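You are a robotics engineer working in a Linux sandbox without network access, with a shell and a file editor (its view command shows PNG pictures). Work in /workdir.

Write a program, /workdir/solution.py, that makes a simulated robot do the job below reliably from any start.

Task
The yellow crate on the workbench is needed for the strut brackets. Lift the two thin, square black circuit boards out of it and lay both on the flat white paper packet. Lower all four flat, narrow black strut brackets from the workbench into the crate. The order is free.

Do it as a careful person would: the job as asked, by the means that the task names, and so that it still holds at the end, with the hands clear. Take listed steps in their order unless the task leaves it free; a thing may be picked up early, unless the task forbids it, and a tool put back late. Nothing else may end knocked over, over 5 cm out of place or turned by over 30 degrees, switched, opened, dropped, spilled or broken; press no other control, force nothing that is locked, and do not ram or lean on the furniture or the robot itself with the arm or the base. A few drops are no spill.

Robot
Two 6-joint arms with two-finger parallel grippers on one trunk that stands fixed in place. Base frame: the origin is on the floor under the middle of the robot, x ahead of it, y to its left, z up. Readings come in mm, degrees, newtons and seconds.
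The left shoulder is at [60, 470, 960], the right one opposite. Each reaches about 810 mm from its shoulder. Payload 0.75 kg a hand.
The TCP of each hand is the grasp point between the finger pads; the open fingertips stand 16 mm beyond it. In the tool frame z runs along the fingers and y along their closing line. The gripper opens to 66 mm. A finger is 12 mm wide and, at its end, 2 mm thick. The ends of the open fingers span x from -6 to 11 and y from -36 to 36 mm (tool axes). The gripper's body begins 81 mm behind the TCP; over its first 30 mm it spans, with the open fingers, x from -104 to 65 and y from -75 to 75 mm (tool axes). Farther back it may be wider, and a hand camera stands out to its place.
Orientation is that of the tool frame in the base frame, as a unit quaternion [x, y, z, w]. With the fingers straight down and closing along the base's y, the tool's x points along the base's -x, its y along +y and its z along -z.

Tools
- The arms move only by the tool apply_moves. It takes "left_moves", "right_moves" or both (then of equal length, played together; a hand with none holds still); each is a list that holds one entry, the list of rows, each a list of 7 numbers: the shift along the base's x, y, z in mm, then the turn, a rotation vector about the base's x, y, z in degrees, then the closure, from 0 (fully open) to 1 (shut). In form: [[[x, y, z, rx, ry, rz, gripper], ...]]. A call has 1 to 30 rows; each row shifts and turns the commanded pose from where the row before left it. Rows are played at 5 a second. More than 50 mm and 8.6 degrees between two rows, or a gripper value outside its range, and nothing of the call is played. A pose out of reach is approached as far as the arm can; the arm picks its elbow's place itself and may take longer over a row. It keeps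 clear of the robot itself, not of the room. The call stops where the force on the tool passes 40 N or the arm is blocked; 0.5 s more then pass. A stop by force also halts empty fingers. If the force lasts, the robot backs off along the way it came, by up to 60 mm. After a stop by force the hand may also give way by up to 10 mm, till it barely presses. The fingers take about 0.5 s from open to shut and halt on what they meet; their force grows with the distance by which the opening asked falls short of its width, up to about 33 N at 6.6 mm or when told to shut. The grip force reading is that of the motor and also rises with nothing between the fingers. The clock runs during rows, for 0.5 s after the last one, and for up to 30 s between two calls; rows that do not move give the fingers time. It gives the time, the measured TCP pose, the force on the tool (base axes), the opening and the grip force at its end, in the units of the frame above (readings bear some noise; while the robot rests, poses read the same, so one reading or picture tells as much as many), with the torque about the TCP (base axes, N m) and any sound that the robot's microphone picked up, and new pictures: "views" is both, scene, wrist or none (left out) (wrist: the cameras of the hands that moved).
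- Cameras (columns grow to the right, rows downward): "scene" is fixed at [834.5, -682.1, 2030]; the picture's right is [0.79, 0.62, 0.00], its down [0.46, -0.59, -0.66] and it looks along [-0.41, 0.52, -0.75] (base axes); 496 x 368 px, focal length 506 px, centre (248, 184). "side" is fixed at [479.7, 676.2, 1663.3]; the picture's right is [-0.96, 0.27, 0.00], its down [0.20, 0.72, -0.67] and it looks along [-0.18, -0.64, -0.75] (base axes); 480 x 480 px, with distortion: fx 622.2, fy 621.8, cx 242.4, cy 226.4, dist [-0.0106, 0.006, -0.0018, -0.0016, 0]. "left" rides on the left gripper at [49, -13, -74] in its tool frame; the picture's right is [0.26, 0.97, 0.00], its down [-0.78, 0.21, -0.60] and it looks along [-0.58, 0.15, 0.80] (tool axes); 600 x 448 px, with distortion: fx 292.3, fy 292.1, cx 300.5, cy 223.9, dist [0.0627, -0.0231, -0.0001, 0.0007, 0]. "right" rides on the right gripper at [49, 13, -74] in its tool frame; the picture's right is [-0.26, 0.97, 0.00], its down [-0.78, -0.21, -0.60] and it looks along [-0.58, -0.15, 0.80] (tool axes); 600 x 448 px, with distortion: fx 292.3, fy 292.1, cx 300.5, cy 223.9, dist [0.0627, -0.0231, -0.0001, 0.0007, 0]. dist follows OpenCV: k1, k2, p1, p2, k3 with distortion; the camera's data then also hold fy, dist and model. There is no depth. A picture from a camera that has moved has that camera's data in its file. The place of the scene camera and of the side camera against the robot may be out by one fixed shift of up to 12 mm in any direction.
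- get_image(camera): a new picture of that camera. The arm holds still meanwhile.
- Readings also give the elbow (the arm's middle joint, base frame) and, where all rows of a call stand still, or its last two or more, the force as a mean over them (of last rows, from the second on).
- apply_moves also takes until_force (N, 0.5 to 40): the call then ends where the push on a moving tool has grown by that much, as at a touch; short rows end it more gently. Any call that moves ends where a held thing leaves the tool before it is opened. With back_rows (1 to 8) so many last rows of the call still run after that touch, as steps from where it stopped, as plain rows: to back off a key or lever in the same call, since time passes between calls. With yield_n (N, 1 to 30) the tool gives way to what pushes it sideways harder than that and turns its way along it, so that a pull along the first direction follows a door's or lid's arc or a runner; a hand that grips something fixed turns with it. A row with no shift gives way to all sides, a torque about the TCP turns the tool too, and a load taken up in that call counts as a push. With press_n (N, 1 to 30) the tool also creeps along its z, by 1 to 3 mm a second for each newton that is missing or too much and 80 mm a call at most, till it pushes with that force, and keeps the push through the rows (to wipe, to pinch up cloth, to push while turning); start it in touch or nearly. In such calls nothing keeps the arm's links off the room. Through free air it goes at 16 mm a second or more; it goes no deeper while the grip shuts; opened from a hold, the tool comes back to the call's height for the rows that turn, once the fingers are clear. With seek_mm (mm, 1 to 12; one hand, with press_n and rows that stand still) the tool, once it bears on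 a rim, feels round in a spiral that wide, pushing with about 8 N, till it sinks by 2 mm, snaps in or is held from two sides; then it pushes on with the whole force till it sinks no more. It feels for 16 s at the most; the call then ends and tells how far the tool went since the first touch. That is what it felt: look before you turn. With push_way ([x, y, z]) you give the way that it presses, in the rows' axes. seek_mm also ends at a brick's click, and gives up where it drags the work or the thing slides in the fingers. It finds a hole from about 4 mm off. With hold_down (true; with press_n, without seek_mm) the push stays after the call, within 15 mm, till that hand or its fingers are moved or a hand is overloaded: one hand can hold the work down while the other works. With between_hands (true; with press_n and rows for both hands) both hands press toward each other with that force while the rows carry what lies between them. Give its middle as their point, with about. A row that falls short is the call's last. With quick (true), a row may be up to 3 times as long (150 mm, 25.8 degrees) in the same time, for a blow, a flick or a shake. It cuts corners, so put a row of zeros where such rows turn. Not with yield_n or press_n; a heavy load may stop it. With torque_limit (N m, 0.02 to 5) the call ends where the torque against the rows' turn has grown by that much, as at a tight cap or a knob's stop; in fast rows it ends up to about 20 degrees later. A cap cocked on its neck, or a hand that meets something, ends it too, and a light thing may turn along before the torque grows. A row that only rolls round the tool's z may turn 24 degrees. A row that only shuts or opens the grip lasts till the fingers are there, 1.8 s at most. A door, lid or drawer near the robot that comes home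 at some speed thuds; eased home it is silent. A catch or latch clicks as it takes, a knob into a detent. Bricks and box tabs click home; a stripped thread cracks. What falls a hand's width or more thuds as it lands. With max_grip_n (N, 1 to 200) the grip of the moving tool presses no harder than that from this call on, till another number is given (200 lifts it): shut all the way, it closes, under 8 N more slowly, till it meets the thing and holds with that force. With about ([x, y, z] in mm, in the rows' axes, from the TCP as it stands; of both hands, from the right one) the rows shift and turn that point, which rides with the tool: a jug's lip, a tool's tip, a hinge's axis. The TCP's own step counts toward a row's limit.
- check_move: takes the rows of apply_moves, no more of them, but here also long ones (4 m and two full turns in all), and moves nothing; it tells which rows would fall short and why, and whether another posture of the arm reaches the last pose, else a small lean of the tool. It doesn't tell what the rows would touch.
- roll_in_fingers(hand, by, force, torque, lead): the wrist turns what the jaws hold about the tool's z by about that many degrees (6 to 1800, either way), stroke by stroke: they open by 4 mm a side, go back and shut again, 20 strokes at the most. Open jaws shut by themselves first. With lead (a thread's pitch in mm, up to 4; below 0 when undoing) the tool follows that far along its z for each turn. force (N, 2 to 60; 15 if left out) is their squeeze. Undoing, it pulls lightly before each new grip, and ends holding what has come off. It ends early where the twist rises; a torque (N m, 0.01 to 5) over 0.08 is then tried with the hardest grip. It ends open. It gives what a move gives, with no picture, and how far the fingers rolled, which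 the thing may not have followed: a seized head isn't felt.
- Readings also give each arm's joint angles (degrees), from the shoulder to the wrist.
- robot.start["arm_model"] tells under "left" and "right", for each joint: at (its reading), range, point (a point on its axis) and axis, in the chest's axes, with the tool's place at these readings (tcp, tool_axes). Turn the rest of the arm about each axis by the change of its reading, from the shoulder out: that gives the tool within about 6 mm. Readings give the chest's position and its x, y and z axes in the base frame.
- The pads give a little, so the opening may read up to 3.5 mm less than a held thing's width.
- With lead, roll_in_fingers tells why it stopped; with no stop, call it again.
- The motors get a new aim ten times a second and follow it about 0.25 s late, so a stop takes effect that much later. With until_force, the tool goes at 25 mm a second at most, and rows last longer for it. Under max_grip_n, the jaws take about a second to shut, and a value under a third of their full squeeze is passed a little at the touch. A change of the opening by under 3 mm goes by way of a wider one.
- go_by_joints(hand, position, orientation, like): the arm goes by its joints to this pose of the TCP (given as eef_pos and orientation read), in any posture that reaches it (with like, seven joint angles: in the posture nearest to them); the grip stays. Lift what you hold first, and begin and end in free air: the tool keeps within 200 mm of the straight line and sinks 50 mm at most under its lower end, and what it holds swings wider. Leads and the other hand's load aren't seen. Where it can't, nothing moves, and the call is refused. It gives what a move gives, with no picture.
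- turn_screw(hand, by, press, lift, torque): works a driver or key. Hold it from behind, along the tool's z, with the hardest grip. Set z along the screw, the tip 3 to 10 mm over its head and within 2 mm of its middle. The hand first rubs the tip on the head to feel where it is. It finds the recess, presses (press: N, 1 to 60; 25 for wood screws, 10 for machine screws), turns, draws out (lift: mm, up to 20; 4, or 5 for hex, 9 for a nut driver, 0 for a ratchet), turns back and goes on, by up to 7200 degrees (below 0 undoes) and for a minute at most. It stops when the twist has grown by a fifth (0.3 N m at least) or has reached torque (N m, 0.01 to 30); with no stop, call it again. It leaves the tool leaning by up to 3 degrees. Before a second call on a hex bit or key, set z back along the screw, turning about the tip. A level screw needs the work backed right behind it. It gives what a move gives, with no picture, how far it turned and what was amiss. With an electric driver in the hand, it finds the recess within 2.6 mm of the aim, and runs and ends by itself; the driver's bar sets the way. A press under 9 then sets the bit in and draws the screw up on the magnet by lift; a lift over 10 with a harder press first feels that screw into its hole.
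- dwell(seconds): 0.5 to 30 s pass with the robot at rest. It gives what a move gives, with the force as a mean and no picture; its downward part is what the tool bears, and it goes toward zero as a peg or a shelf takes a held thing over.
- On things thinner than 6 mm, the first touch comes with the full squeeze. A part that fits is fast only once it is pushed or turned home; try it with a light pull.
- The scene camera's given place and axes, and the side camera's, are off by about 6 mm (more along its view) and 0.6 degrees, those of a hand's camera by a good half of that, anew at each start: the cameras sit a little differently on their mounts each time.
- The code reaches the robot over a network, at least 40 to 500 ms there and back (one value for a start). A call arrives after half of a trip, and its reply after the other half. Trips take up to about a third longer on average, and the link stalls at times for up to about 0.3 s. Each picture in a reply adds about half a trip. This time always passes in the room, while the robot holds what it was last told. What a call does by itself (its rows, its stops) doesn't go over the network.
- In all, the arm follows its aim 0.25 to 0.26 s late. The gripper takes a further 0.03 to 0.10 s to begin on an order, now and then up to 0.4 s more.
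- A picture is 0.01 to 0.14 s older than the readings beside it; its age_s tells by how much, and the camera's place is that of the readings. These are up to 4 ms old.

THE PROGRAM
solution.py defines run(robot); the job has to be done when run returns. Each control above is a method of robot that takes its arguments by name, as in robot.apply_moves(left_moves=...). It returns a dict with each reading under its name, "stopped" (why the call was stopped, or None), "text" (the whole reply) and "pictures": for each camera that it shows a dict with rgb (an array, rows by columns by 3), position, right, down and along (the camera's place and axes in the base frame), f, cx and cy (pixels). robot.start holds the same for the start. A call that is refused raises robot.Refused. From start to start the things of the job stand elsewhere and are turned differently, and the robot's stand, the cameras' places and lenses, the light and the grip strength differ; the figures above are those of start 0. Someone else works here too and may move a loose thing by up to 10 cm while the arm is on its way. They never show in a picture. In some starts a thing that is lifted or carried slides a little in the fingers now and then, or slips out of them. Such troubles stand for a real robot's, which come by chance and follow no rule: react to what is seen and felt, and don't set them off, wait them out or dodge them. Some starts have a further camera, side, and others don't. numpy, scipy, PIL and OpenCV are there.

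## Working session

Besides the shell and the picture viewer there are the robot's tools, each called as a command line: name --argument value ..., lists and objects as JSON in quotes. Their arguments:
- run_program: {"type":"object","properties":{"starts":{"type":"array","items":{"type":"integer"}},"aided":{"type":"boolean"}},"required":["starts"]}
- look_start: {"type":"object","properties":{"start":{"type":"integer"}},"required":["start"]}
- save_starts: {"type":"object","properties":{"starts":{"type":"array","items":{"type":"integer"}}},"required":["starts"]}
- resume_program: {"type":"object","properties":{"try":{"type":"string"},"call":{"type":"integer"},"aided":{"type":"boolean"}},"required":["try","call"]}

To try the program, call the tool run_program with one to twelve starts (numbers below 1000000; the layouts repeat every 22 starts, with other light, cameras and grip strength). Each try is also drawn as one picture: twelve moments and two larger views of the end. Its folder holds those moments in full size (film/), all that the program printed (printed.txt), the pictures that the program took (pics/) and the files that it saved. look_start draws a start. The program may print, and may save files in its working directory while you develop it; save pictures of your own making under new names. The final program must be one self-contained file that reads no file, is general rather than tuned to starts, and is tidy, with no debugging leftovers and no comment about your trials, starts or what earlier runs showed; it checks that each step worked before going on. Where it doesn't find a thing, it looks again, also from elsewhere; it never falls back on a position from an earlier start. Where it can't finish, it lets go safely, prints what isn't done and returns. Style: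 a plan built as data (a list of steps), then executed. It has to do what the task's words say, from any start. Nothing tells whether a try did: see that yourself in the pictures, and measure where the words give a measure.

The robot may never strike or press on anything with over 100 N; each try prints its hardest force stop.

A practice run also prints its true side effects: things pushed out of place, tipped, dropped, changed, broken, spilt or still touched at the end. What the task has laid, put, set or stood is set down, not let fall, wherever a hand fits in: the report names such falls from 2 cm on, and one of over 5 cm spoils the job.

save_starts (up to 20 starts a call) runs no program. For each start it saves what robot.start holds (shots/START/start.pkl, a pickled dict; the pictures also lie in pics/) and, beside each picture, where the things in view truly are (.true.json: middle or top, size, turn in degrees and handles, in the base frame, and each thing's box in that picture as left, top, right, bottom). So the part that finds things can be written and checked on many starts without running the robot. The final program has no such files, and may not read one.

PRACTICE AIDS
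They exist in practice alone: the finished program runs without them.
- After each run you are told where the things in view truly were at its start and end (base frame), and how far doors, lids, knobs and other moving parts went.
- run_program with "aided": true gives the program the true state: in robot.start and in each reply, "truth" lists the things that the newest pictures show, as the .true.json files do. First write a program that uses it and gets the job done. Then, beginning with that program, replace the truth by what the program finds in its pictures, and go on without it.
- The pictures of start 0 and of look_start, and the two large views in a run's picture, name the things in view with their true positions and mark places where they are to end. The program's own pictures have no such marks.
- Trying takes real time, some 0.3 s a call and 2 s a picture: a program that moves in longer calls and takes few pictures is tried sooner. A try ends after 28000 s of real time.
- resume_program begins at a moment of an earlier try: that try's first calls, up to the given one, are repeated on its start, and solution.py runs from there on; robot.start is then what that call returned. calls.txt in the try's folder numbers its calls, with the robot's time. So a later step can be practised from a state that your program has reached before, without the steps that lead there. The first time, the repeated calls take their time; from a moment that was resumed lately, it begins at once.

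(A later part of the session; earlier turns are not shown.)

```bash
cd /workdir; cat src/a_geometry.py src/b_vision.py
```

```text
"""Lay the crate's two circuit boards on the paper packet, then lower the four brackets into it.

The fixed cameras tell roughly where things are. The hand camera then fits the known outlines of
the things, which gives their places against the fingers and also the arm's own pose error.
Lengths are in mm, angles in degrees. A hand pose is (x, y, z, yaw, lean, roll) of the middle of
the fingertips; lean turns about the closing line, so that both tips stay at one height.
"""
from dataclasses import dataclass
from typing import Callable, NamedTuple

import cv2
import numpy as np
from scipy.ndimage import map_coordinates
from scipy.spatial.transform import Rotation

# ---------------------------------------------------------------------------------- geometry

BENCH_Z = 900.0
UP = np.array([0.0, 0.0, 1.0])
FINGERS_DOWN = np.diag([-1.0, 1.0, -1.0])


class Setback(Exception):
    """A step did not work this time; it may be tried again."""


class NoRoom(Setback):
    """The hand cannot get at a thing where it lies."""


def turn(rotation_vector):
    return Rotation.from_rotvec(rotation_vector, degrees=True).as_matrix()


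def turn_of(matrix):
    return Rotation.from_matrix(matrix).as_rotvec(degrees=True)


def wrap(angle, period=360.0):
    return (angle + period / 2) % period - period / 2


def heading(yaw):
    return np.stack([np.cos(np.radians(yaw)), np.sin(np.radians(yaw))], axis=-1)


def ramp(value, zero, one):
    return np.clip((value - zero) / (one - zero), 0.0, 1.0)


def axes_of(pose):
    """The tool's axes (as columns) for one hand pose or many."""
    angles = np.asarray(pose)[..., 3:] * [1, -1, 1]
    return Rotation.from_euler("ZYX", angles, degrees=True).as_matrix() @ FINGERS_DOWN


def raised(pose, height):
    return pose + height * np.eye(6)[2]


def carried(place, old, new):
    """Where a place (x, y, yaw) gets to when what it rides on goes from one place to another."""
    change = new[2] - old[2]
    return np.r_[new[:2] + turn(UP * change)[:2, :2] @ (place[:2] - old[:2]), place[2] + change]


def rounded_outline(length, width, radius, narrow_width=None):
    """Corner points of a rounded rectangle; its end at -x may be narrower."""
    corners = []
    for quarter, (sx, sy) in enumerate([(1, 1), (-1, 1), (-1, -1), (1, -1)]):
        across = narrow_width if narrow_width and sx < 0 else width
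        arc = radius * heading(90 * quarter + np.linspace(0, 90, 5 if radius else 1))
        corners.append(arc + [sx * (length / 2 - radius), sy * (across / 2 - radius)])
    return np.concatenate(corners)


def along_outline(outline, spacing):
    """Evenly spaced points on a closed outline."""
    closed = np.vstack([outline, outline[:1]])
    run = np.r_[0, np.cumsum(np.linalg.norm(np.diff(closed, axis=0), axis=1))]
    at = np.arange(0, run[-1], spacing)
    return np.stack([np.interp(at, run, column) for column in closed.T], axis=1)


def at_heights(outline, *heights):
    return np.concatenate([np.c_[outline, np.full(len(outline), z)] for z in heights])


def grid(xs, ys):
    return np.stack(np.meshgrid(xs, ys), axis=-1)


# ------------------------------------------------------------------------------------ things

@dataclass(eq=False)
class Kind:
    name: str
    count: int
    outline: np.ndarray
    height: float
    symmetry: float          # the smallest turn that maps the outline onto itself
    cell: float              # size of a cell of the top view in which it is searched
    convincing: float        # the quality that a match needs to count as a new find
    top: float = 0.0         # its height with what stands on it
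    width: float = 0.0       # what the fingers close on
    play: float = 0.0        # the room that the fingers leave on each side as they come down

    @property
    def half(self):
        return self.outline.max(axis=0)

    @property
    def corners(self):
        return at_heights(self.outline, 0.0, self.height)


CRATE = Kind("crate", 1, rounded_outline(139.8, 109.6, 11), 70.0, 180, 2.0, 0.4)
PACKET = Kind("packet", 1, rounded_outline(129.6, 99.7, 0), 4.7, 180, 2.0, 0.7)
BOARD = Kind("board", 2, rounded_outline(40, 40, 0), 1.5, 90, 1.0, 0.5, top=4.0, width=40.0, play=4.5)
BRACKET = Kind("bracket", 4, rounded_outline(56, 16.4, 4.9, 10.5), 8.5, 360, 1.0, 0.5, top=8.5, width=14.0, play=7.0)
KINDS = (CRATE, PACKET, BOARD, BRACKET)
CRATE_INSIDE = CRATE.half - 3.0
CRATE_OPENING = CRATE.outline * CRATE_INSIDE / CRATE.half
CRATE_FLOOR = 4.7
RIM_Z = BENCH_Z + CRATE.height


class Thing:
    """One thing of the job. Its place (x, y, yaw) is a part of the world's estimate."""

    def __init__(self, world, kind, slot):
        self.world, self.kind, self.slot = world, kind, slot
        self.known = False       # its place is known
        self.in_sight = False    # the newest hand picture showed it
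        self.fallen = False      # it slipped out of the fingers and has not been set down since

    @property
    def place(self):
        return self.world.mean[self.slot]

    @property
    def xy(self):
        return self.place[:2].copy()

    @property
    def base(self):
        return BENCH_Z if self.kind in (CRATE, PACKET) else self.world.ground(self.xy)

    @property
    def heaped(self):
        """Brackets put in the crate may lie on one another, so that their outlines tell little."""
        return self.kind is BRACKET and not self.fallen and self.lies_on(self.world.crate, -5)

    def to_world(self, points):
        return points @ turn(UP * self.place[2]).T + [*self.xy, self.base]

    def to_local(self, points):
        return (points - [*self.xy, self.base]) @ turn(UP * self.place[2])

    def margin(self, xy):
        """How far points lie inside its outline; below zero outside."""
        local = (np.asarray(xy)[..., :2] - self.xy) @ turn(UP * self.place[2])[:2, :2]
        return (self.kind.half - np.abs(local)).min(axis=-1)

    def lies_on(self, other, margin=0.0):
        corners = self.to_world(self.kind.corners)
        return self.known and other.known and other.margin(corners).min() > margin


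# -------------------------------------------------------------------------------------- hand

TIP = np.array([2.8, 0.0, 16.0])     # middle of the fingertips in the tool frame
FULL_OPENING = 66.0
FINGER_LENGTH = 97.0
# A finger's section at distances from its tip: its two sides, and its back beyond the opening.
FINGER_DEPTHS = (0.0, 48.0, 60.0, 72.0, FINGER_LENGTH)
FINGER_LOW_X = (-4.8, -22.6, -27.0, -31.5, -31.5)
FINGER_HIGH_X = (4.8, 21.0, 25.0, 25.0, 25.0)
FINGER_BACK = (2.5, 24.0, 24.0, 24.0, 24.0)
HAND_BOXES = (((-32, -75, -200), (28, 75, -FINGER_LENGTH)),      # slide rail
              ((25, -28, -112), (67, 28, -84)),                  # camera
              ((-120, -30, -170), (-30, 30, -116)))              # mount opposite the camera


def finger_hull(side, opening, margin, length=FINGER_LENGTH):
    """Corner points of one finger in the hand's frame, grown by a margin."""
    points = []
    for depth in (-margin, *[d for d in FINGER_DEPTHS[1:] if d < length], length):
        low, high, back = (np.interp(depth, FINGER_DEPTHS, profile)
                           for profile in (FINGER_LOW_X, FINGER_HIGH_X, FINGER_BACK))
        points += [(x, side * (opening / 2 + y), -depth)
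                   for x in (low - margin, high + margin) for y in (-margin, back + margin)]
    return np.array(points)


def fingertip_edges(opening):
    """Points on the outline of both fingertips as the hand camera sees them, each with the
    direction of its edge and a direction into the finger."""
    points, directions, inward = [], [], []
    for side in (-1, 1):
        mirror = np.array([1, side, 1])
        for start, direction, steps in (((4.8, 0, 0), (-1, 0, 0), np.linspace(1.5, 8, 10)),
                                        ((4.8, 3.3, 0), (0.2, 0.45, -1), np.linspace(2, 22, 10)),
                                        ((-4.7, 0, 0), (-0.37, 0.1, -1), np.linspace(2, 22, 10))):
            line = np.array(start) + steps[:, None] * direction
            points.append((line + [0, opening / 2, 0]) * mirror)
            directions.append(np.tile(direction * mirror, (len(steps), 1)))
            inward.append((np.array([0, 3, -14]) - line) * mirror)
    return tuple(np.concatenate(part).astype(float) for part in (points, directions, inward))


def hand_distance(points, opening):
    """Distance of points, given in the hand's frame, from the hand and the gap of its jaws."""
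    x, across, depth = points[..., 0], np.abs(points[..., 1]), -points[..., 2]
    distance = np.maximum.reduce([np.interp(depth, FINGER_DEPTHS, FINGER_LOW_X) - x,
                                  x - np.interp(depth, FINGER_DEPTHS, FINGER_HIGH_X),
                                  across - opening / 2 - np.interp(depth, FINGER_DEPTHS, FINGER_BACK),
                                  -depth])
    for low, high in HAND_BOXES:
        distance = np.minimum(distance, np.maximum(low - points, points - high).max(axis=-1))
    return distance


# ------------------------------------------------------------------------------------ vision

# Colour weights that are higher on a thing than on what surrounds it.
DARKER, GREYER, YELLOWER, BLUER = (-0.5, -0.5, 0), (-0.5, -0.5, 1), (0, 1, -1.6), (-1, 0, 1)
WOOD_BLUENESS = 0.73     # blue over green on the bench, for a camera without a tint


def sample_at(image, pixels):
    return map_coordinates(image, [pixels[..., 1], pixels[..., 0]], order=1)


class Match(NamedTuple):
    place: np.ndarray
    quality: float       # 1 where all of the thing and its border that is in view looks as it should
    in_view: float       # the share of the thing, or of its border if less, that is in view


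class Outline(NamedTuple):
    points: np.ndarray   # points of a thing's silhouette, in its own frame, whose edges were found
    pixels: np.ndarray
    normals: np.ndarray
    expected: int        # how many points were in view


class View:
    """One picture, the place of its camera, and what each pixel looks like."""

    def __init__(self, picture, tint=None):
        self.rgb = picture["rgb"].astype(np.float32)
        self.eye = np.array(picture["position"], float)
        self.axes = Rotation.from_matrix(
            np.array([picture["right"], picture["down"], picture["along"]]).T).as_matrix()
        self.focal = np.array([picture["f"], picture.get("fy", picture["f"])])
        self.centre = np.array([picture["cx"], picture["cy"]])
        self.lens = picture.get("dist", np.zeros(5))
        self.free = np.ones(self.rgb.shape[:2], np.float32)

        red, green, blue = cv2.split(cv2.GaussianBlur(self.rgb, (0, 0), 0.7) + 2)
        blueness = blue / green
        wooden = (blueness > 0.62) & (blue < 0.8 * red) & (green > 0.68 * red) & (green > 70)
        self.level, warmth, pallor = (np.median([green[wooden], (red - blue)[wooden], (blue / red)[wooden]], axis=1)
                                      if wooden.mean() > 0.02 else (200.0, 80.0, 0.57))
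        wooden &= red < 250
        self.tint = tint or (np.median(blueness[wooden]) / WOOD_BLUENESS if wooden.mean() > 0.02 else 1.0)
        blueness, light = blueness / self.tint, green / self.level
        self.yellow = (ramp(blueness, 0.64, 0.52) * ramp(green / red, 0.6, 0.68)
                       * ramp(light, 0.05, 0.1) * ramp(light, 1.0, 0.8))
        self.white = ramp(blue / red, 0.8, 0.9) * ramp(light, 0.45, 0.65)
        glossy = ramp((red - blue) / warmth, 0.6, 0.35) * ramp(light, 0.75, 0.55)
        self.dark = np.maximum(ramp(light, 0.56, 0.38), glossy) * (1 - self.yellow)
        if self.eye[2] < BENCH_Z + 500:      # from near by, the hue tells shaded wood from black
            self.dark *= 1 - ramp(blue / red / pallor, 1.12, 1.0) * ramp(light, 0.24, 0.32)
        self.wood = ramp(blue / red, 0.9, 0.8) * np.clip(1 - self.dark - self.yellow, 0, 1)
        self.grey = ramp(blueness, 0.62, 0.82)

    def depth(self, points):
        return (points - self.eye) @ self.axes[:, 2]

    def project(self, points):
        local = (points - self.eye) @ self.axes
        flat = local[..., :2] / np.maximum(local[..., 2:], 3.0)
        x, y = flat[..., 0], flat[..., 1]
        k1, k2, p1, p2, k3 = self.lens
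        r2 = np.minimum(x * x + y * y, 2.5)
        skew = np.stack([2 * p1 * x * y + p2 * (r2 + 2 * x * x),
                         2 * p2 * x * y + p1 * (r2 + 2 * y * y)], axis=-1)
        scale = 1 + r2 * (k1 + r2 * (k2 + r2 * k3))
        return (flat * scale[..., None] + np.clip(skew, -0.05, 0.05)) * self.focal + self.centre

    def silhouette(self, corners):
        return cv2.convexHull(np.clip(self.project(corners), -2e4, 2e4).round().astype(np.int32))

    def blank_out(self, corners):
        """Ignore the part of the picture that a convex body covers."""
        cv2.fillConvexPoly(self.free, self.silhouette(corners), 0.0)

    def behind_crate(self, points, crate):
        """Which points, in the crate or around it, its walls hide."""
        if not crate.known:
            return np.zeros(points.shape[:-1], bool)
        start = crate.to_local(points)
        ray = crate.to_local(self.eye) - start + 1e-9
        at_rim = start + ray * ((CRATE.height - start[..., 2]) / ray[..., 2])[..., None]
        near = (np.r_[-CRATE.half - 3, -5] - start) / ray
        far = (np.r_[CRATE.half + 3, CRATE.height + 2] - start) / ray
        enter, leave = np.minimum(near, far).max(axis=-1), np.maximum(near, far).min(axis=-1)
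        return np.where((np.abs(start[..., :2]) < CRATE_INSIDE).all(axis=-1),
                        (np.abs(at_rim[..., :2]) > CRATE_INSIDE - 1.5).any(axis=-1),
                        (enter < leave) & (leave > 0))

    def top_view(self, thing, points):
        """For points on a plane: do they look like a thing, like its surroundings, and are they
        in view at all? Other known things hide them."""
        world, pixels = thing.world, np.clip(self.project(points), -9, 9999).astype(np.float32)

        def sample(layer):
            return cv2.remap(layer, pixels, None, cv2.INTER_LINEAR)

        if thing is world.crate:
            return sample(self.yellow), 1 - sample(self.yellow), sample(self.free) * (self.depth(points) > 20)
        free = self.free.copy()
        for part in world.parts:
            corners = part.to_world(part.kind.corners)
            if part.known and part is not thing and self.depth(corners).min() > 20:
                cv2.fillConvexPoly(free, self.silhouette(corners), 0.0)
        seen = sample(free) * (self.depth(points) > 20) * ~self.behind_crate(points, world.crate)
        if thing is world.packet:
            return sample(self.white), sample(self.wood), seen * (1 - sample(self.dark))
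        in_crate = world.crate.known & (world.crate.margin(points) > 0)
        on_packet = world.packet.known & (world.packet.margin(points) > -10)
        around = np.maximum(sample(self.wood), sample(self.white) * on_packet)
        return (np.where(in_crate, sample(self.grey), sample(self.dark)),
< truncated lines 336-373 >
...for _ in range(count):
            k, row, column = np.unravel_index(scores.argmax(), scores.shape)
            patch = np.s_[row:row + 2 * size + 1, column:column + 2 * size + 1]
            agreeing = np.array([(layer[patch] * stencil).sum() for layer, stencil in zip(layers, stencils[k])])
            in_view = np.array([(seen[patch] * stencil).sum() for stencil in stencils[k]])
            matches.append(Match(np.r_[places[row, column], yaws[k]],
                                 (agreeing / np.maximum(in_view, 0.02)).min(), in_view.min()))
            offsets = (places - places[row, column]) @ turn(UP * yaws[k])[:2, :2]
            scores[:, (np.abs(offsets) < kind.half + 2).all(axis=-1)] = -9
        return matches

    def edge_pixels(self, points, directions, inward, contrast, reach):
        """Where the edges through these points really lie in the picture: which were found,
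        their pixels, and their outward normals."""
        pixels = self.project(points)
        tangents = self.project(points + 1e-3 * directions) - pixels
        tangents /= np.linalg.norm(tangents, axis=1, keepdims=True) + 1e-12
        normals = tangents[:, ::-1] * [-1, 1]
        normals *= -np.sign(((self.project(points + 1e-3 * inward) - pixels) * normals)
                            .sum(axis=1, keepdims=True))
        steps = np.arange(-reach - 1.5, reach + 1.6, 0.5)
        probes = pixels[:, None] + normals[:, None] * steps[:, None]
        layer = cv2.GaussianBlur(self.rgb @ np.float32(contrast), (0, 0), 0.8)
        profile = sum(sample_at(layer, probes + k * tangents[:, None]) for k in (-1, 0, 1)) / 3
        free = sample_at(self.free, probes) > 0.99
        fall = (profile[:, :-4] - profile[:, 4:]) * (free[:, :-4] & free[:, 4:])
        steps = steps[2:-2]
        peak = (fall * np.exp(-0.5 * (steps / reach) ** 2)).argmax(axis=1).clip(1, len(steps) - 2)
        before, top, after = (fall[np.arange(len(peak)), peak + k] for k in (-1, 0, 1))
        found = ((top > 0.04 * self.level) & (np.minimum(before, after) > 0)
                 & (top > np.maximum(before, after) - 1))
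        bend = np.minimum(before - 2 * top + after, -1e-3)
        offsets = steps[peak] + 0.5 * np.clip(0.5 * (before - after) / bend, -1, 1)
        return found, pixels + normals * offsets[:, None], normals

    def outline_of(self, thing, reach):
        """The edges in the picture, up to so many pixels from a thing's expected silhouette."""
        corners = thing.to_world(thing.kind.corners)
        drop = np.maximum(self.eye[2] - corners[:, 2:], 1.0)
        flat = ((corners[:, :2] - self.eye[:2]) / drop).astype(np.float32)
        hull = corners[cv2.convexHull(flat, returnPoints=False)[:, 0]]
        spacing = 4 * np.linalg.norm(corners.mean(axis=0) - self.eye) / self.focal[0]
        points = along_outline(hull, spacing)
        directions = np.roll(points, -1, axis=0) - np.roll(points, 1, axis=0)
        usable = ((np.linalg.norm(directions, axis=1) > 1.85 * spacing) & (self.depth(points) > 20)
                  & (sample_at(self.free, self.project(points)) > 0.99))
        crate = thing.world.crate
        if thing is not crate:
            usable &= ~self.behind_crate(points, crate)
        contrast = (YELLOWER if thing.kind is CRATE else BLUER if thing.kind is PACKET
                    else GREYER if thing.lies_on(crate) else DARKER)
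        found, pixels, normals = self.edge_pixels(points, directions, corners.mean(axis=0) - points,
                                                  contrast, reach)
        found &= usable
        return Outline(thing.to_local(points[found]), pixels[found], normals[found], usable.sum())

    def misfit(self, points, pixels, normals):
        """By how many pixels the edges found lie off, and how that changes as the points move."""
        expected = self.project(points)
        slopes = [((self.project(points + 0.01 * axis) - expected) * normals).sum(axis=1) / 0.01
                  for axis in np.eye(3)]
        return ((pixels - expected) * normals).sum(axis=1), np.stack(slopes, axis=1)

    def eye_from_fingertips(self, opening):
        """With the view placed in the hand's frame: where the camera really sits, or None."""
        points, directions, inward = fingertip_edges(opening)
        normals = self.edge_pixels(points, directions, inward, DARKER, 2)[2]
        shifts = np.stack(np.meshgrid(*[np.arange(-10, 10.1, 0.8)] * 3), axis=-1).reshape(-1, 3)
        pixels = self.project(points - shifts[:, None])
        light = cv2.GaussianBlur(self.rgb[..., 1], (0, 0), 1.0)
        outside, inside = (cv2.remap(light, (pixels + k * normals).astype(np.float32), None,
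                                     cv2.INTER_LINEAR) for k in (2, -2))
        self.eye = self.eye + shifts[np.sqrt(np.maximum(outside - inside, 0)).sum(axis=1).argmax()]
        for reach in (4, 3, 2, 2):
            found, pixels, normals = self.edge_pixels(points, directions, inward, DARKER, reach)
            errors, slopes = self.misfit(points, pixels, normals)
            weights = found / (1 + errors ** 2)
            self.eye = self.eye - np.linalg.solve((slopes.T * weights) @ slopes + np.eye(3),
                                                  (slopes.T * weights) @ errors)
        agreement = (found & (np.abs(errors) < 1)).reshape(2, 3, -1).mean(axis=2)
        return self.eye if agreement[:, 0].min() > 0.5 and agreement.mean() > 0.62 else None


class World:
    """A Kalman estimate of the places of the things and of each arm's pose error.

    An arm's error is six joint offsets, an offset in height, and a small remainder (a shift
    and a turn of the hand) that changes with the posture.
    """

    ARM_SPREAD = np.array([1.5, 1.5, 2, 3, 3, 3, 4, 1.5, 1.5, 1.2, 0.4, 0.4, 0.4])
    GOOD, POOR = 0.4, 0.2        # qualities of a match

    def __init__(self):
        kinds = [kind for kind in KINDS for _ in range(kind.count)]
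        self.things = [Thing(self, kind, slice(3 * k, 3 * k + 3)) for k, kind in enumerate(kinds)]
        self.crate, self.packet, *self.parts = self.things
        first, size = 3 * len(kinds), len(self.ARM_SPREAD)
        self.arm_slots = {"left": slice(first, first + size),
                          "right": slice(first + size, first + 2 * size)}
        self.mean = np.zeros(first + 2 * size)
        self.spread = np.diag(np.r_[np.ones(first), self.ARM_SPREAD, self.ARM_SPREAD] ** 2)

    def all(self, kind):
        return [thing for thing in self.things if thing.kind is kind]

    def ground(self, xy):
        """The height of what a part would rest on there."""
        for thing, height in ((self.crate, CRATE_FLOOR), (self.packet, PACKET.height)):
            if thing.known and thing.margin(xy) > 0:
                return BENCH_Z + height
        return BENCH_Z

    def put(self, thing, place):
        """Start a thing's estimate afresh; the parts that lie on it go along."""
        place = np.array(place, float)
        place[2] = thing.place[2] + wrap(place[2] - thing.place[2], thing.kind.symmetry)
        for part in self.parts if thing not in self.parts else []:
            if part.known and thing.margin(part.xy) > 0:
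                self.put(part, carried(part.place, thing.place, place))
        self.mean[thing.slot] = place
        self.spread[thing.slot, :] = self.spread[:, thing.slot] = 0
        self.spread[thing.slot, thing.slot] = np.diag([20.0, 20.0, 10.0]) ** 2
        thing.known = True

    def trust_position(self, slot, effect):
        """Take in that an arm's errors, whatever they do to the turn, shift the hand but little."""
        block = self.spread[slot, slot]
        block -= block @ effect.T @ np.linalg.solve(
            effect @ block @ effect.T + np.diag([8.0, 8.0, 8.0]) ** 2, effect @ block)

    def let_drift(self, slot, travel):
        """Allow for nudged things, and for the part of an arm's error that follows its posture."""
        keep = np.ones(len(self.mean))
        remainder = slice(slot.stop - 6, slot.stop)
        keep[remainder] = np.exp(-(travel + 0.5) / 30)
        noise = np.zeros(len(self.mean))
        noise[:3 * len(self.things)] = np.tile([1.5, 1.5, 1.0], len(self.things)) ** 2
        noise[remainder] = (1 - keep[remainder] ** 2) * self.ARM_SPREAD[-6:] ** 2
        self.mean *= keep
        self.spread = self.spread * np.outer(keep, keep) + np.diag(noise)

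    def follow(self, view, thing):
        """Look for a thing at and near its known place. Forget the place if it is not there."""
        kind, place = thing.kind, thing.place
        for _ in range(3):
            yaws = place[2] + np.arange(-4, 5) * 4.0 / kind.cell
            if kind is BRACKET:
                yaws = np.r_[yaws[::2] + 180, yaws, yaws[::2] + 180]
            match = view.search(thing, place[:2], 12 * kind.cell, yaws, pull=0.002)[0]
            step, place = np.linalg.norm(match.place[:2] - place[:2]), match.place
            if step < 8 * kind.cell or match.in_view < 0.5:
                break
        beside = -thing.margin(view.eye)
        visible = match.in_view > (0.35 if beside > 50 else 0.08 if kind.count == 1 else 0.15)
        if visible and match.quality > self.GOOD:
            return match
        if thing.heaped or beside > view.eye[2] - BENCH_Z:
            return None
        inside = (at_heights(along_outline(0.97 * kind.outline, 8), kind.height - 4) if kind is CRATE else
                  at_heights(grid(*np.outer(kind.half, np.linspace(-0.8, 0.8, 9))).reshape(-1, 2), kind.height / 2))
        like, _, seen = view.top_view(thing, thing.to_world(inside)[None])
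        if ((1 - like) * seen).mean() > 0.35 or visible and match.quality < self.POOR:
            thing.known = False
        return None

    def candidates(self, view, thing, xy, radius):
        """The places where a view shows a thing like this one that is not accounted for."""
        kind = thing.kind
        yaws = np.arange(0, kind.symmetry, 7.5 if kind is BRACKET else 5.0)
        if kind is CRATE:
            steps = np.arange(-radius, radius, 5.0)
            points = np.dstack([grid(steps, steps) + xy, np.full((len(steps),) * 2, RIM_Z - 35)])
            like, _, seen = view.top_view(thing, points)
            xy = points[..., :2].reshape(-1, 2)[cv2.blur(like * seen, (25, 25)).argmax()]
            for radius in (100, 40, 20):         # its silhouette depends on where it is sought
                xy = view.search(thing, xy, radius, yaws)[0].place[:2]
        return [match.place for match in view.search(thing, xy, radius, yaws, kind.count + 2)
                if match.quality > kind.convincing and match.in_view > (0.5 if kind.count == 1 else 0.6)]

    def discover(self, view, kind, xy, radius, left_out=()):
        """Look for the things of a kind whose places are not known; return those found."""
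        missing = [thing for thing in self.all(kind) if not thing.known and thing not in left_out]
        found = []
        for place in self.candidates(view, missing[0], xy, radius)[:len(missing)] if missing else []:
            thing = min(missing, key=lambda thing: np.linalg.norm(thing.xy - place[:2]))
            self.put(thing, place)
            missing.remove(thing)
            found.append(thing)
        return found

    def observe(self, view, arm, left_out=()):
        """Bring the estimate up to date from a picture of an arm's hand camera. If a match is
        not borne out by the edges, do it again without that thing."""
        before = self.mean.copy(), self.spread.copy(), [thing.known for thing in self.things]
        arm.place_camera(view)
        guesses = self.recognise(view, arm, left_out)
        prior = self.mean.copy()
        for thing in self.things:
            thing.in_sight = thing in guesses
            if thing.in_sight and not thing.heaped:
                self.mean[thing.slot] += wrap(guesses[thing] - thing.place)
        support = self.fit_outlines(view, arm, prior, [thing for thing in guesses if not thing.heaped])
        false = [thing for thing in (self.crate, self.packet) if support.get(thing, 1) < 0.55]
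        if false:
            self.mean, self.spread, known = before
            for thing, was_known in zip(self.things, known):
                thing.known = was_known
            self.observe(view, arm, (*left_out, *false))

    def recognise(self, view, arm, left_out):
        """The rough places of the things that a hand picture shows."""
        tip, axes = arm.hand()
        ahead = (tip + axes[:, 2] * (BENCH_Z - tip[2]) / axes[2, 2])[:2]
        guesses = {}
        for kind in KINDS if tip[2] > RIM_Z + 5 else KINDS[1:]:      # from low down the crate is too near
            lost = [thing for thing in (self.crate, self.packet) if not thing.known]
            for thing in self.all(kind):
                if not thing.known or thing in left_out or any(under.margin(thing.xy) > 0 for under in lost):
                    continue
                if match := self.follow(view, thing):
                    if np.linalg.norm(match.place - thing.place) > 12:
                        self.put(thing, match.place)
                    guesses[thing] = match.place
            for thing in self.discover(view, kind, ahead, 90 + (tip[2] - BENCH_Z) * 0.7, left_out):
                guesses[thing] = thing.place.copy()
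        return guesses

    def fit_outlines(self, view, arm, prior, things):
        """The Kalman update, iterated: lay the things' silhouettes onto the picture's edges.
        Return for each thing the share of its silhouette that ends up on an edge."""
        information = known = np.linalg.inv(self.spread)
        support = {}
        for reach in (12, 8, 5, 3, 3):
            outlines = [view.outline_of(thing, reach) for thing in things]
            for _ in range(2):
                information, pull = known.copy(), known @ (prior - self.mean)
                tip, effect = arm.hand()[0], arm.error_effect()
                for thing, outline in zip(things, outlines):
                    points = thing.to_world(outline.points)
                    errors, slopes = view.misfit(points, outline.pixels, outline.normals)
                    support[thing] = (np.abs(errors) < 1.5).sum() / max(outline.expected, 1)
                    rows = np.zeros((len(points), len(self.mean)))
                    about_thing = np.cross(points - [*thing.xy, 0], slopes)[:, 2]
                    rows[:, thing.slot] = np.c_[slopes[:, :2], np.radians(about_thing)]
                    about_tip = np.radians(np.cross(points - tip, slopes))
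                    rows[:, arm.slot] = -np.c_[slopes, about_tip] @ effect
                    weighted = rows.T / (1 + (4 * errors / reach) ** 2)
                    information += weighted @ rows
                    pull += weighted @ errors
                self.mean += np.linalg.solve(information, pull)
                arm.place_camera(view)
        self.spread = np.linalg.inv(information)
        return support
```

```bash
cd /workdir; sed -n 108,156p src/b_vision.py; cat src/c_arm.py
```

```text
        if thing is world.packet:
            return sample(self.white), sample(self.wood), seen * (1 - sample(self.dark))
        in_crate = world.crate.known & (world.crate.margin(points) > 0)
        on_packet = world.packet.known & (world.packet.margin(points) > -10)
        around = np.maximum(sample(self.wood), sample(self.white) * on_packet)
        return (np.where(in_crate, sample(self.grey), sample(self.dark)),
                np.where(in_crate, 1 - sample(self.grey), around), seen)

    def stencils(self, kind, middle, yaw, size):
        """Weights for the inside of a thing and for a border round it, in the top view. The
        crate's floor is left out, for it shines and things lie on it."""
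        def covered_by(corners):
            rays = (corners - UP * kind.height / 2) @ turn(UP * yaw).T + middle - self.eye
            shadow = self.eye + rays * ((middle[2] - self.eye[2]) / np.minimum(rays[:, 2:], -10))
            hull = cv2.convexHull((((shadow - middle)[:, :2] / kind.cell + size) * 16).astype(np.int32))
            return cv2.fillConvexPoly(np.zeros((2 * size + 1,) * 2, np.uint8), hull, 255, cv2.LINE_AA, 4) >= 192

        inside = covered_by(kind.corners)
        gap = cv2.distanceTransform(np.uint8(~inside), cv2.DIST_L2, 3)
        border = ramp(gap, 0.0, 3.0) * ramp(gap, 7.0, 4.0)
        if kind is CRATE:
            inside &= ~(covered_by(at_heights(CRATE_OPENING, CRATE_FLOOR))
                        & covered_by(at_heights(CRATE_OPENING, kind.height)))
        return np.float32(inside / max(inside.sum(), 1)), border / max(border.sum(), 1)

    def search(self, thing, xy, radius, yaws, count=1, pull=0.0):
        """The best matches for a thing near a point. With pull, a match pays for its distance
        from that point and from the middle one of the yaws."""
        kind = thing.kind
        middle = np.r_[xy, BENCH_Z + (kind.height / 2 if kind is CRATE else 5.5)]
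        size = int((np.linalg.norm(kind.half) + kind.height) / kind.cell) + 8
        reach = int(radius / kind.cell)
        steps = np.arange(-reach - size, reach + size + 1) * kind.cell
        points = np.dstack([grid(steps, steps), np.zeros((len(steps),) * 2)]) + middle
        like, around, seen = self.top_view(thing, points)
        layers = [((2 * layer - 1) * seen).astype(np.float32) for layer in (like, around)]
        stencils = [self.stencils(kind, middle, yaw, size) for yaw in yaws]
        fits = np.array([sum(cv2.matchTemplate(layer, stencil, cv2.TM_CCORR)
                             for layer, stencil in zip(layers, pair)) for pair in stencils]) / 2
        places = points[size:-size, size:-size, :2]
        off_yaw = np.abs(wrap(np.asarray(yaws) - yaws[len(yaws) // 2], 180))
        scores = fits - pull * (np.linalg.norm(places - xy, axis=-1) + off_yaw[:, None, None])
        matches = []
        for _ in range(count):
            k, row, column = np.unravel_index(scores.argmax(), scores.shape)
            patch = np.s_[row:row + 2 * size + 1, column:column + 2 * size + 1]
            agreeing = np.array([(layer[patch] * stencil).sum() for layer, stencil in zip(layers, stencils[k])])
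            in_view = np.array([(seen[patch] * stencil).sum() for stencil in stencils[k]])
            matches.append(Match(np.r_[places[row, column], yaws[k]],

# --------------------------------------------------------------------------------------- arm

class Load(NamedTuple):
    """A held part, with the middle of its underside and its axes in the hand's frame."""
    thing: Thing
    middle: np.ndarray
    axes: np.ndarray

    @property
    def corners(self):
        return self.thing.kind.corners @ self.axes.T + self.middle

    def distance(self, points):
        """How far points are from it, allowing for its sinking in the fingers."""
        local = (points - self.middle) @ self.axes
        return np.maximum((np.abs(local[..., :2]) - self.thing.kind.half).max(axis=-1), -local[..., 2] - 8)


class Arm:
    """One arm: its kinematics, its soft joints and its hand camera."""

    # A moving joint trails its command by about this much; the shoulder also sags.
    FRICTION = np.array([0.14, 1.1, 0.35, 0.1, 0.12, 0.1])
    SAG = np.array([0.0, -0.22, -0.3, 0.0, 0.05, 0.0])
    FULL_STRETCH = 6.0       # stay this far short of the straight arm

    def __init__(self, robot, side, world):
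        self.robot, self.side, self.world = robot, side, world
        self.slot = world.arm_slots[side]
        start = robot.start
        model = start["arm_model"][side]
        real = [k for k, axis in enumerate(model["axis"]) if any(axis)]
        chest = np.array(start["chest position"])
        self.model_joints = np.array(model["at"])[real]
        self.limits = np.array(model["range"])[real]
        self.pivots = np.array(model["point"])[real] + chest
        self.spindles = np.array(model["axis"])[real]
        self.spindles /= np.linalg.norm(self.spindles, axis=1, keepdims=True)
        self.model_axes = Rotation.from_matrix(np.array(model["tool_axes"]).T).as_matrix()
        self.model_tip = np.array(model["tcp"]) + chest + self.model_axes @ TIP
        self.shoulder, elbow, wrist = self.pivots[[1, 2, 4]]
        self.upper_arm = np.linalg.norm(elbow - self.shoulder)
        self.forearm = np.linalg.norm(wrist - elbow)
        self.hand_length = np.linalg.norm(self.model_tip - wrist)
        self.longest = self.upper_arm + self.forearm - self.FULL_STRETCH

        self.joints = self.model_joints
        self.read(start)
        self.friction, self.sag, self.lead = self.FRICTION.copy(), self.SAG.copy(), self.SAG.copy()
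        self.command, self.command_is_sure = self.tool_at(self.joints + self.lead), True
        self.closure = max(1 - self.opening / FULL_OPENING, 0.0)
        self.load = None
        self.rest_pose = np.array([self.shoulder[0] + 240, self.shoulder[1], BENCH_Z + 240, 0, 0, 0])
        tip, axes = self.chain(self.joints)[:2]
        camera = View(start["pictures"][side])
        self.eye, self.eye_axes = (camera.eye - tip) @ axes, axes.T @ camera.axes
        self.eye_checked, self.tint = False, None
        self.joints_at_look = self.joints
        world.trust_position(self.slot, self.error_effect()[:3])

    # ---- kinematics

    def chain(self, joints):
        """Fingertip, tool axes, Jacobian and joint places for joint angles."""
        turns = turn(self.spindles * (joints - self.model_joints)[:, None])
        rotation, shift, spindles, pivots = np.eye(3), np.zeros(3), [], []
        for spindle, pivot, step in zip(self.spindles, self.pivots, turns):
            spindles.append(rotation @ spindle)
            pivots.append(rotation @ pivot + shift)
            shift, rotation = shift + rotation @ (pivot - step @ pivot), rotation @ step
        tip, spindles, pivots = rotation @ self.model_tip + shift, np.array(spindles), np.array(pivots)
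        jacobian = np.vstack([np.radians(np.cross(spindles, tip - pivots)).T, spindles.T])
        return tip, rotation @ self.model_axes, jacobian, pivots

    def tool_at(self, joints):
        tip, axes = self.chain(joints)[:2]
        return tip - axes @ TIP, axes

    def solve(self, tip, axes, joints):
        """Joint angles, near the given ones, for a fingertip place and tool axes."""
        weights, joints = np.array([1, 1, 1, 0.3, 0.3, 0.3]), joints.copy()
        for _ in range(60):
            at, turned, jacobian, _ = self.chain(joints)
            error = np.r_[tip - at, turn_of(axes @ turned.T)] * weights
            jacobian = jacobian * weights[:, None]
            step = np.linalg.solve(jacobian.T @ jacobian + 1e-3 * np.eye(6), jacobian.T @ error)
            joints += step * min(1, 10 / (np.abs(step).max() + 1e-9))
            if np.abs(step).max() < 0.005:
                break
        return joints

    def hand(self):
        """Where the fingertips really are, and the tool's axes."""
        error = self.world.mean[self.slot]
        tip, axes = self.chain(self.joints + error[:6])[:2]
        return tip + UP * error[6] + error[7:10], turn(error[10:]) @ axes

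    def error_effect(self):
        """How the hand shifts and turns with each part of the arm's error."""
        jacobian = self.chain(self.joints + self.world.mean[self.slot][:6])[2]
        return np.c_[jacobian, np.r_[UP, 0, 0, 0], np.eye(6)]

    def bearing(self, xy):
        offset = np.asarray(xy)[..., :2] - self.shoulder[:2]
        return np.degrees(np.arctan2(offset[..., 1], offset[..., 0]))

    @property
    def pose(self):
        tip, axes = self.hand()
        yaw, pitch, roll = Rotation.from_matrix(axes @ FINGERS_DOWN).as_euler("ZYX", degrees=True)
        return np.r_[tip, self.bearing(tip) + wrap(yaw - self.bearing(tip)), -pitch, roll]

    def posture(self, poses):
        """For hand poses: the wrist's distance from the shoulder, and the bend of the wrist."""
        fingers = axes_of(poses)[..., 2]
        wrist = poses[..., :3] - self.hand_length * fingers
        span = wrist - self.shoulder
        stretch = np.linalg.norm(span, axis=-1)
        cosine = (self.forearm ** 2 + stretch ** 2 - self.upper_arm ** 2) / (2 * self.forearm * stretch)
        rise = np.arcsin(span[..., 2] / stretch) - np.arccos(np.clip(cosine, -1, 1))
        outward = (heading(self.bearing(wrist)) * fingers[..., :2]).sum(axis=-1)
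        return stretch, np.degrees(np.arccos(np.cos(rise) * outward + np.sin(rise) * fingers[..., 2]))

    def strain(self, poses):
        """A cost that grows as hand poses near the arm's limits; over 10 they are out of reach."""
        stretch, bend = self.posture(poses)
        twist = np.abs(poses[..., 3] - self.bearing(poses))
        return sum(np.maximum(excess, 0) ** 2 for excess in (
            (stretch - self.longest + 35) / 20, (stretch - self.longest + 7) / 2,
            (bend - self.limits[4, 1] + 12) / 2, (twist - 145) / 4))

    def joints_for(self, pose, near):
        """The joint readings that put the hand at a pose, tilted outward if it must be."""
        error = self.world.mean[self.slot]
        tip, axes = pose[:3], axes_of(pose)
        across = np.r_[heading(self.bearing(tip) - 90), 0]
        for _ in range(200):
            if np.linalg.norm(tip - self.hand_length * axes[:, 2] - self.shoulder) < self.longest + 1:
                break
            axes = turn(0.25 * across) @ axes
        else:
            raise Setback("a place is out of the arm's reach")
        joints = self.solve(tip - UP * error[6] - error[7:10], turn(-error[10:]) @ axes,
                            near + error[:6]) - error[:6]
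        return np.clip(joints, self.limits[:, 0] + 2, self.limits[:, 1] - 2)

    # ---- motion

    def read(self, reply):
        axes = Rotation.from_quat(reply[self.side + "_orientation"]).as_matrix()
        near = np.delete(reply[self.side + "_joint angles"], 2)
        self.joints = self.solve(reply[self.side + "_eef_pos"] + axes @ TIP, axes, near)
        self.opening = reply[self.side + "_opening"]

    def send(self, aims, rest=1, **options):
        """Play rows through commanded joint angles; raise if the robot cuts them short."""
        rows = []
        for aim in aims:
            tcp, axes = self.tool_at(aim)
            step = np.r_[tcp - self.command[0], turn_of(axes @ self.command[1].T)]
            parts = int(max(np.linalg.norm(step[:3]) / 45, np.linalg.norm(step[3:]) / 8)) + 1
            rows += [[*(step / parts).tolist(), self.closure]] * parts
            self.command = tcp, axes
        rows += [[0.0] * 6 + [self.closure]] * rest
        for first in range(0, len(rows), 30):
            reply = self.robot.apply_moves(**{self.side + "_moves": [rows[first:first + 30]]},
                                           views="none", **options)
            self.read(reply)
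            if reply["stopped"] or "out of reach" in reply["text"]:
                self.lead, self.command_is_sure = self.sag.copy(), False
                self.command = self.tool_at(self.joints + self.lead)
                raise Setback(reply["stopped"] or "a place is out of the arm's reach")
        if len(aims):
            self.lead = aims[-1] - self.joints

    def drive(self, path, in_free_air=True):
        """Go through joint angles. Each joint's command leads by the friction that it has to
        overcome; what the joints miss in free air improves that lead. After a stop, which resets
        the command, it tells instead where the command stands."""
        moved_from, direction, aims = self.joints.copy(), np.zeros(6), []
        resting = np.r_[self.lead[0], self.sag[1], self.lead[2:]]
        for joints in path:
            moving = np.abs(joints - moved_from) > 0.08
            direction[moving] = np.sign(joints - moved_from)[moving]
            moved_from[moving] = joints[moving]
            aims.append(joints + np.where(direction, self.sag + direction * self.friction, resting))
        self.send(aims)
        if in_free_air and not self.command_is_sure:
            self.lead, self.command_is_sure = aims[-1] - path[-1], True
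            self.command = self.tool_at(self.joints + self.lead)
        elif in_free_air:
            missed = np.clip(path[-1] - self.joints, -1, 1)
            self.sag += 0.65 * missed * np.abs(direction)
            self.friction = np.clip(self.friction + 0.2 * missed * direction, 0, 2 * self.FRICTION)

    def move(self, *poses, step=20.0, in_free_air=True):
        """Go along straight lines through hand poses."""
        path, here = [self.joints], self.pose
        for pose in poses:
            change = pose - here
            count = int(max(np.linalg.norm(change[:3]) / step, np.linalg.norm(change[3:]) / 6)) + 1
            for k in range(count):
                path.append(self.joints_for(here + change * (k + 1) / count, path[-1]))
            here = pose
        if poses:
            self.drive(path[1:], in_free_air)

    def settle(self, pose, height):
        """Halt over a pose, with every joint but the shoulder where it will be in that pose."""
        for _ in range(5):
            goal = self.joints_for(pose, self.joints)
            effect, astray = self.chain(goal)[2], self.joints - goal
            shift, tilt = (effect @ (astray * [1, 0, 1, 1, 1, 1])).reshape(2, 3) @ turn(UP * pose[3])
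            high_enough = abs(effect[2, 1] * astray[1] - height) < 4
            if high_enough and (np.abs([*shift, *tilt]) < [2.5, 1, 2.5, 0.35, 1.5, 2]).all():
                return
            goal[1] = self.joints[1] if high_enough else goal[1] + height / effect[2, 1]
            self.drive(np.linspace(self.joints, goal, 3)[1:])

    def touch_down(self, pose):
        """Lower the settled hand with the shoulder alone, which keeps it level, till it sinks no
        more. Return how high over the pose it touched; it is left pressing lightly."""
        aim = self.joints + self.lead
        landing = self.joints_for(pose, self.joints)[1] + self.sag[1] + self.friction[1]
        for nudge in range(6):
            before, start = self.pose[2], aim.copy()
            aim[1] = landing + 0.2 + 0.6 * nudge
            self.send(np.linspace(start, aim, 2 if nudge else 6)[1:])
            if nudge and before - self.pose[2] < 0.8:
                return self.pose[2] - pose[2]
        raise Setback("the hand met nothing where it should touch")

    def ease(self):
        """Stop pressing."""
        self.send([self.joints + self.sag], rest=0)

    def set_opening(self, opening):
        self.closure = float(np.clip(1 - opening / FULL_OPENING, 0, 1))
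        self.send([], rest=3)

    def grip(self, force):
        self.closure = 1.0
        self.send([], rest=6, max_grip_n=force)

    @property
    def held(self):
        return [self.load.thing] if self.load else []

    def holds(self, kind):
        return -7 < self.opening + 1 - kind.width < 5

    def take(self, thing):
        """Note that the closed fingers hold a part, which they have centred and lined up."""
        tip, axes = self.hand()
        yaw = self.pose[3] + wrap(thing.place[2] - self.pose[3] + 45, 360) // 90 * 90
        middle = (np.r_[thing.xy, thing.base] - tip) @ axes * [1, 0, 1]
        self.load = Load(thing, middle, axes.T @ turn(UP * yaw))
        thing.known = False

    def load_place(self):
        """The place (x, y, yaw) over which the held part is."""
        tip, axes = self.hand()
        along = axes @ self.load.axes[:, 0]
        return np.r_[(tip + axes @ self.load.middle)[:2], np.degrees(np.arctan2(along[1], along[0]))]

    # ---- sight

    def place_camera(self, view):
        tip, axes = self.hand()
        view.eye, view.axes = tip + axes @ self.eye, axes @ self.eye_axes

    def blank_out_hand(self, view):
        """Hide the fingers and their load in a view that is placed in the hand's frame."""
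        for side in (-1, 1):
            view.blank_out(finger_hull(side, self.opening, 1.5 if self.eye_checked else 6, 72))
        if self.load:
            slack = np.array([[x, y, 0] for x in (-10, 10) for y in (-4, 4)])
            view.blank_out((self.load.corners[:, None] + slack).reshape(-1, 3))

    def look(self):
        """Take a picture with the hand camera and update the world from it."""
        view = View(self.robot.get_image(camera=self.side)["pictures"][self.side], self.tint)
        view.eye, view.axes, self.tint = self.eye, self.eye_axes, view.tint
        if not self.eye_checked and not self.load:
            eye = view.eye_from_fingertips(self.opening)
            if eye is not None:
                self.eye, self.eye_checked = eye, True
            view.eye = self.eye
        self.blank_out_hand(view)
        self.world.let_drift(self.slot, np.linalg.norm(self.joints - self.joints_at_look))
        self.joints_at_look = self.joints
        self.world.observe(view, self, self.held)
        return view

    def blank_out_in(self, view):
        """Hide this arm in the view of a fixed camera."""
        tip, axes, _, pivots = self.chain(self.joints)
        cube = np.array([[x, y, z] for x in (-1, 1) for y in (-1, 1) for z in (-1, 1)])
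        bodies = [finger_hull(side, self.opening, 12) @ axes.T + tip for side in (-1, 1)]
        bodies += [np.where(cube < 0, np.subtract(low, 12), np.add(high, 12)) @ axes.T + tip
                   for low, high in HAND_BOXES]
        bodies += [np.concatenate([pivots[a] + 40 * cube, pivots[b] + 40 * cube])
                   for a, b in ((1, 2), (2, 4), (4, 5))]
        for body in bodies:
            if view.depth(body).min() > 20:
                view.blank_out(body)
```

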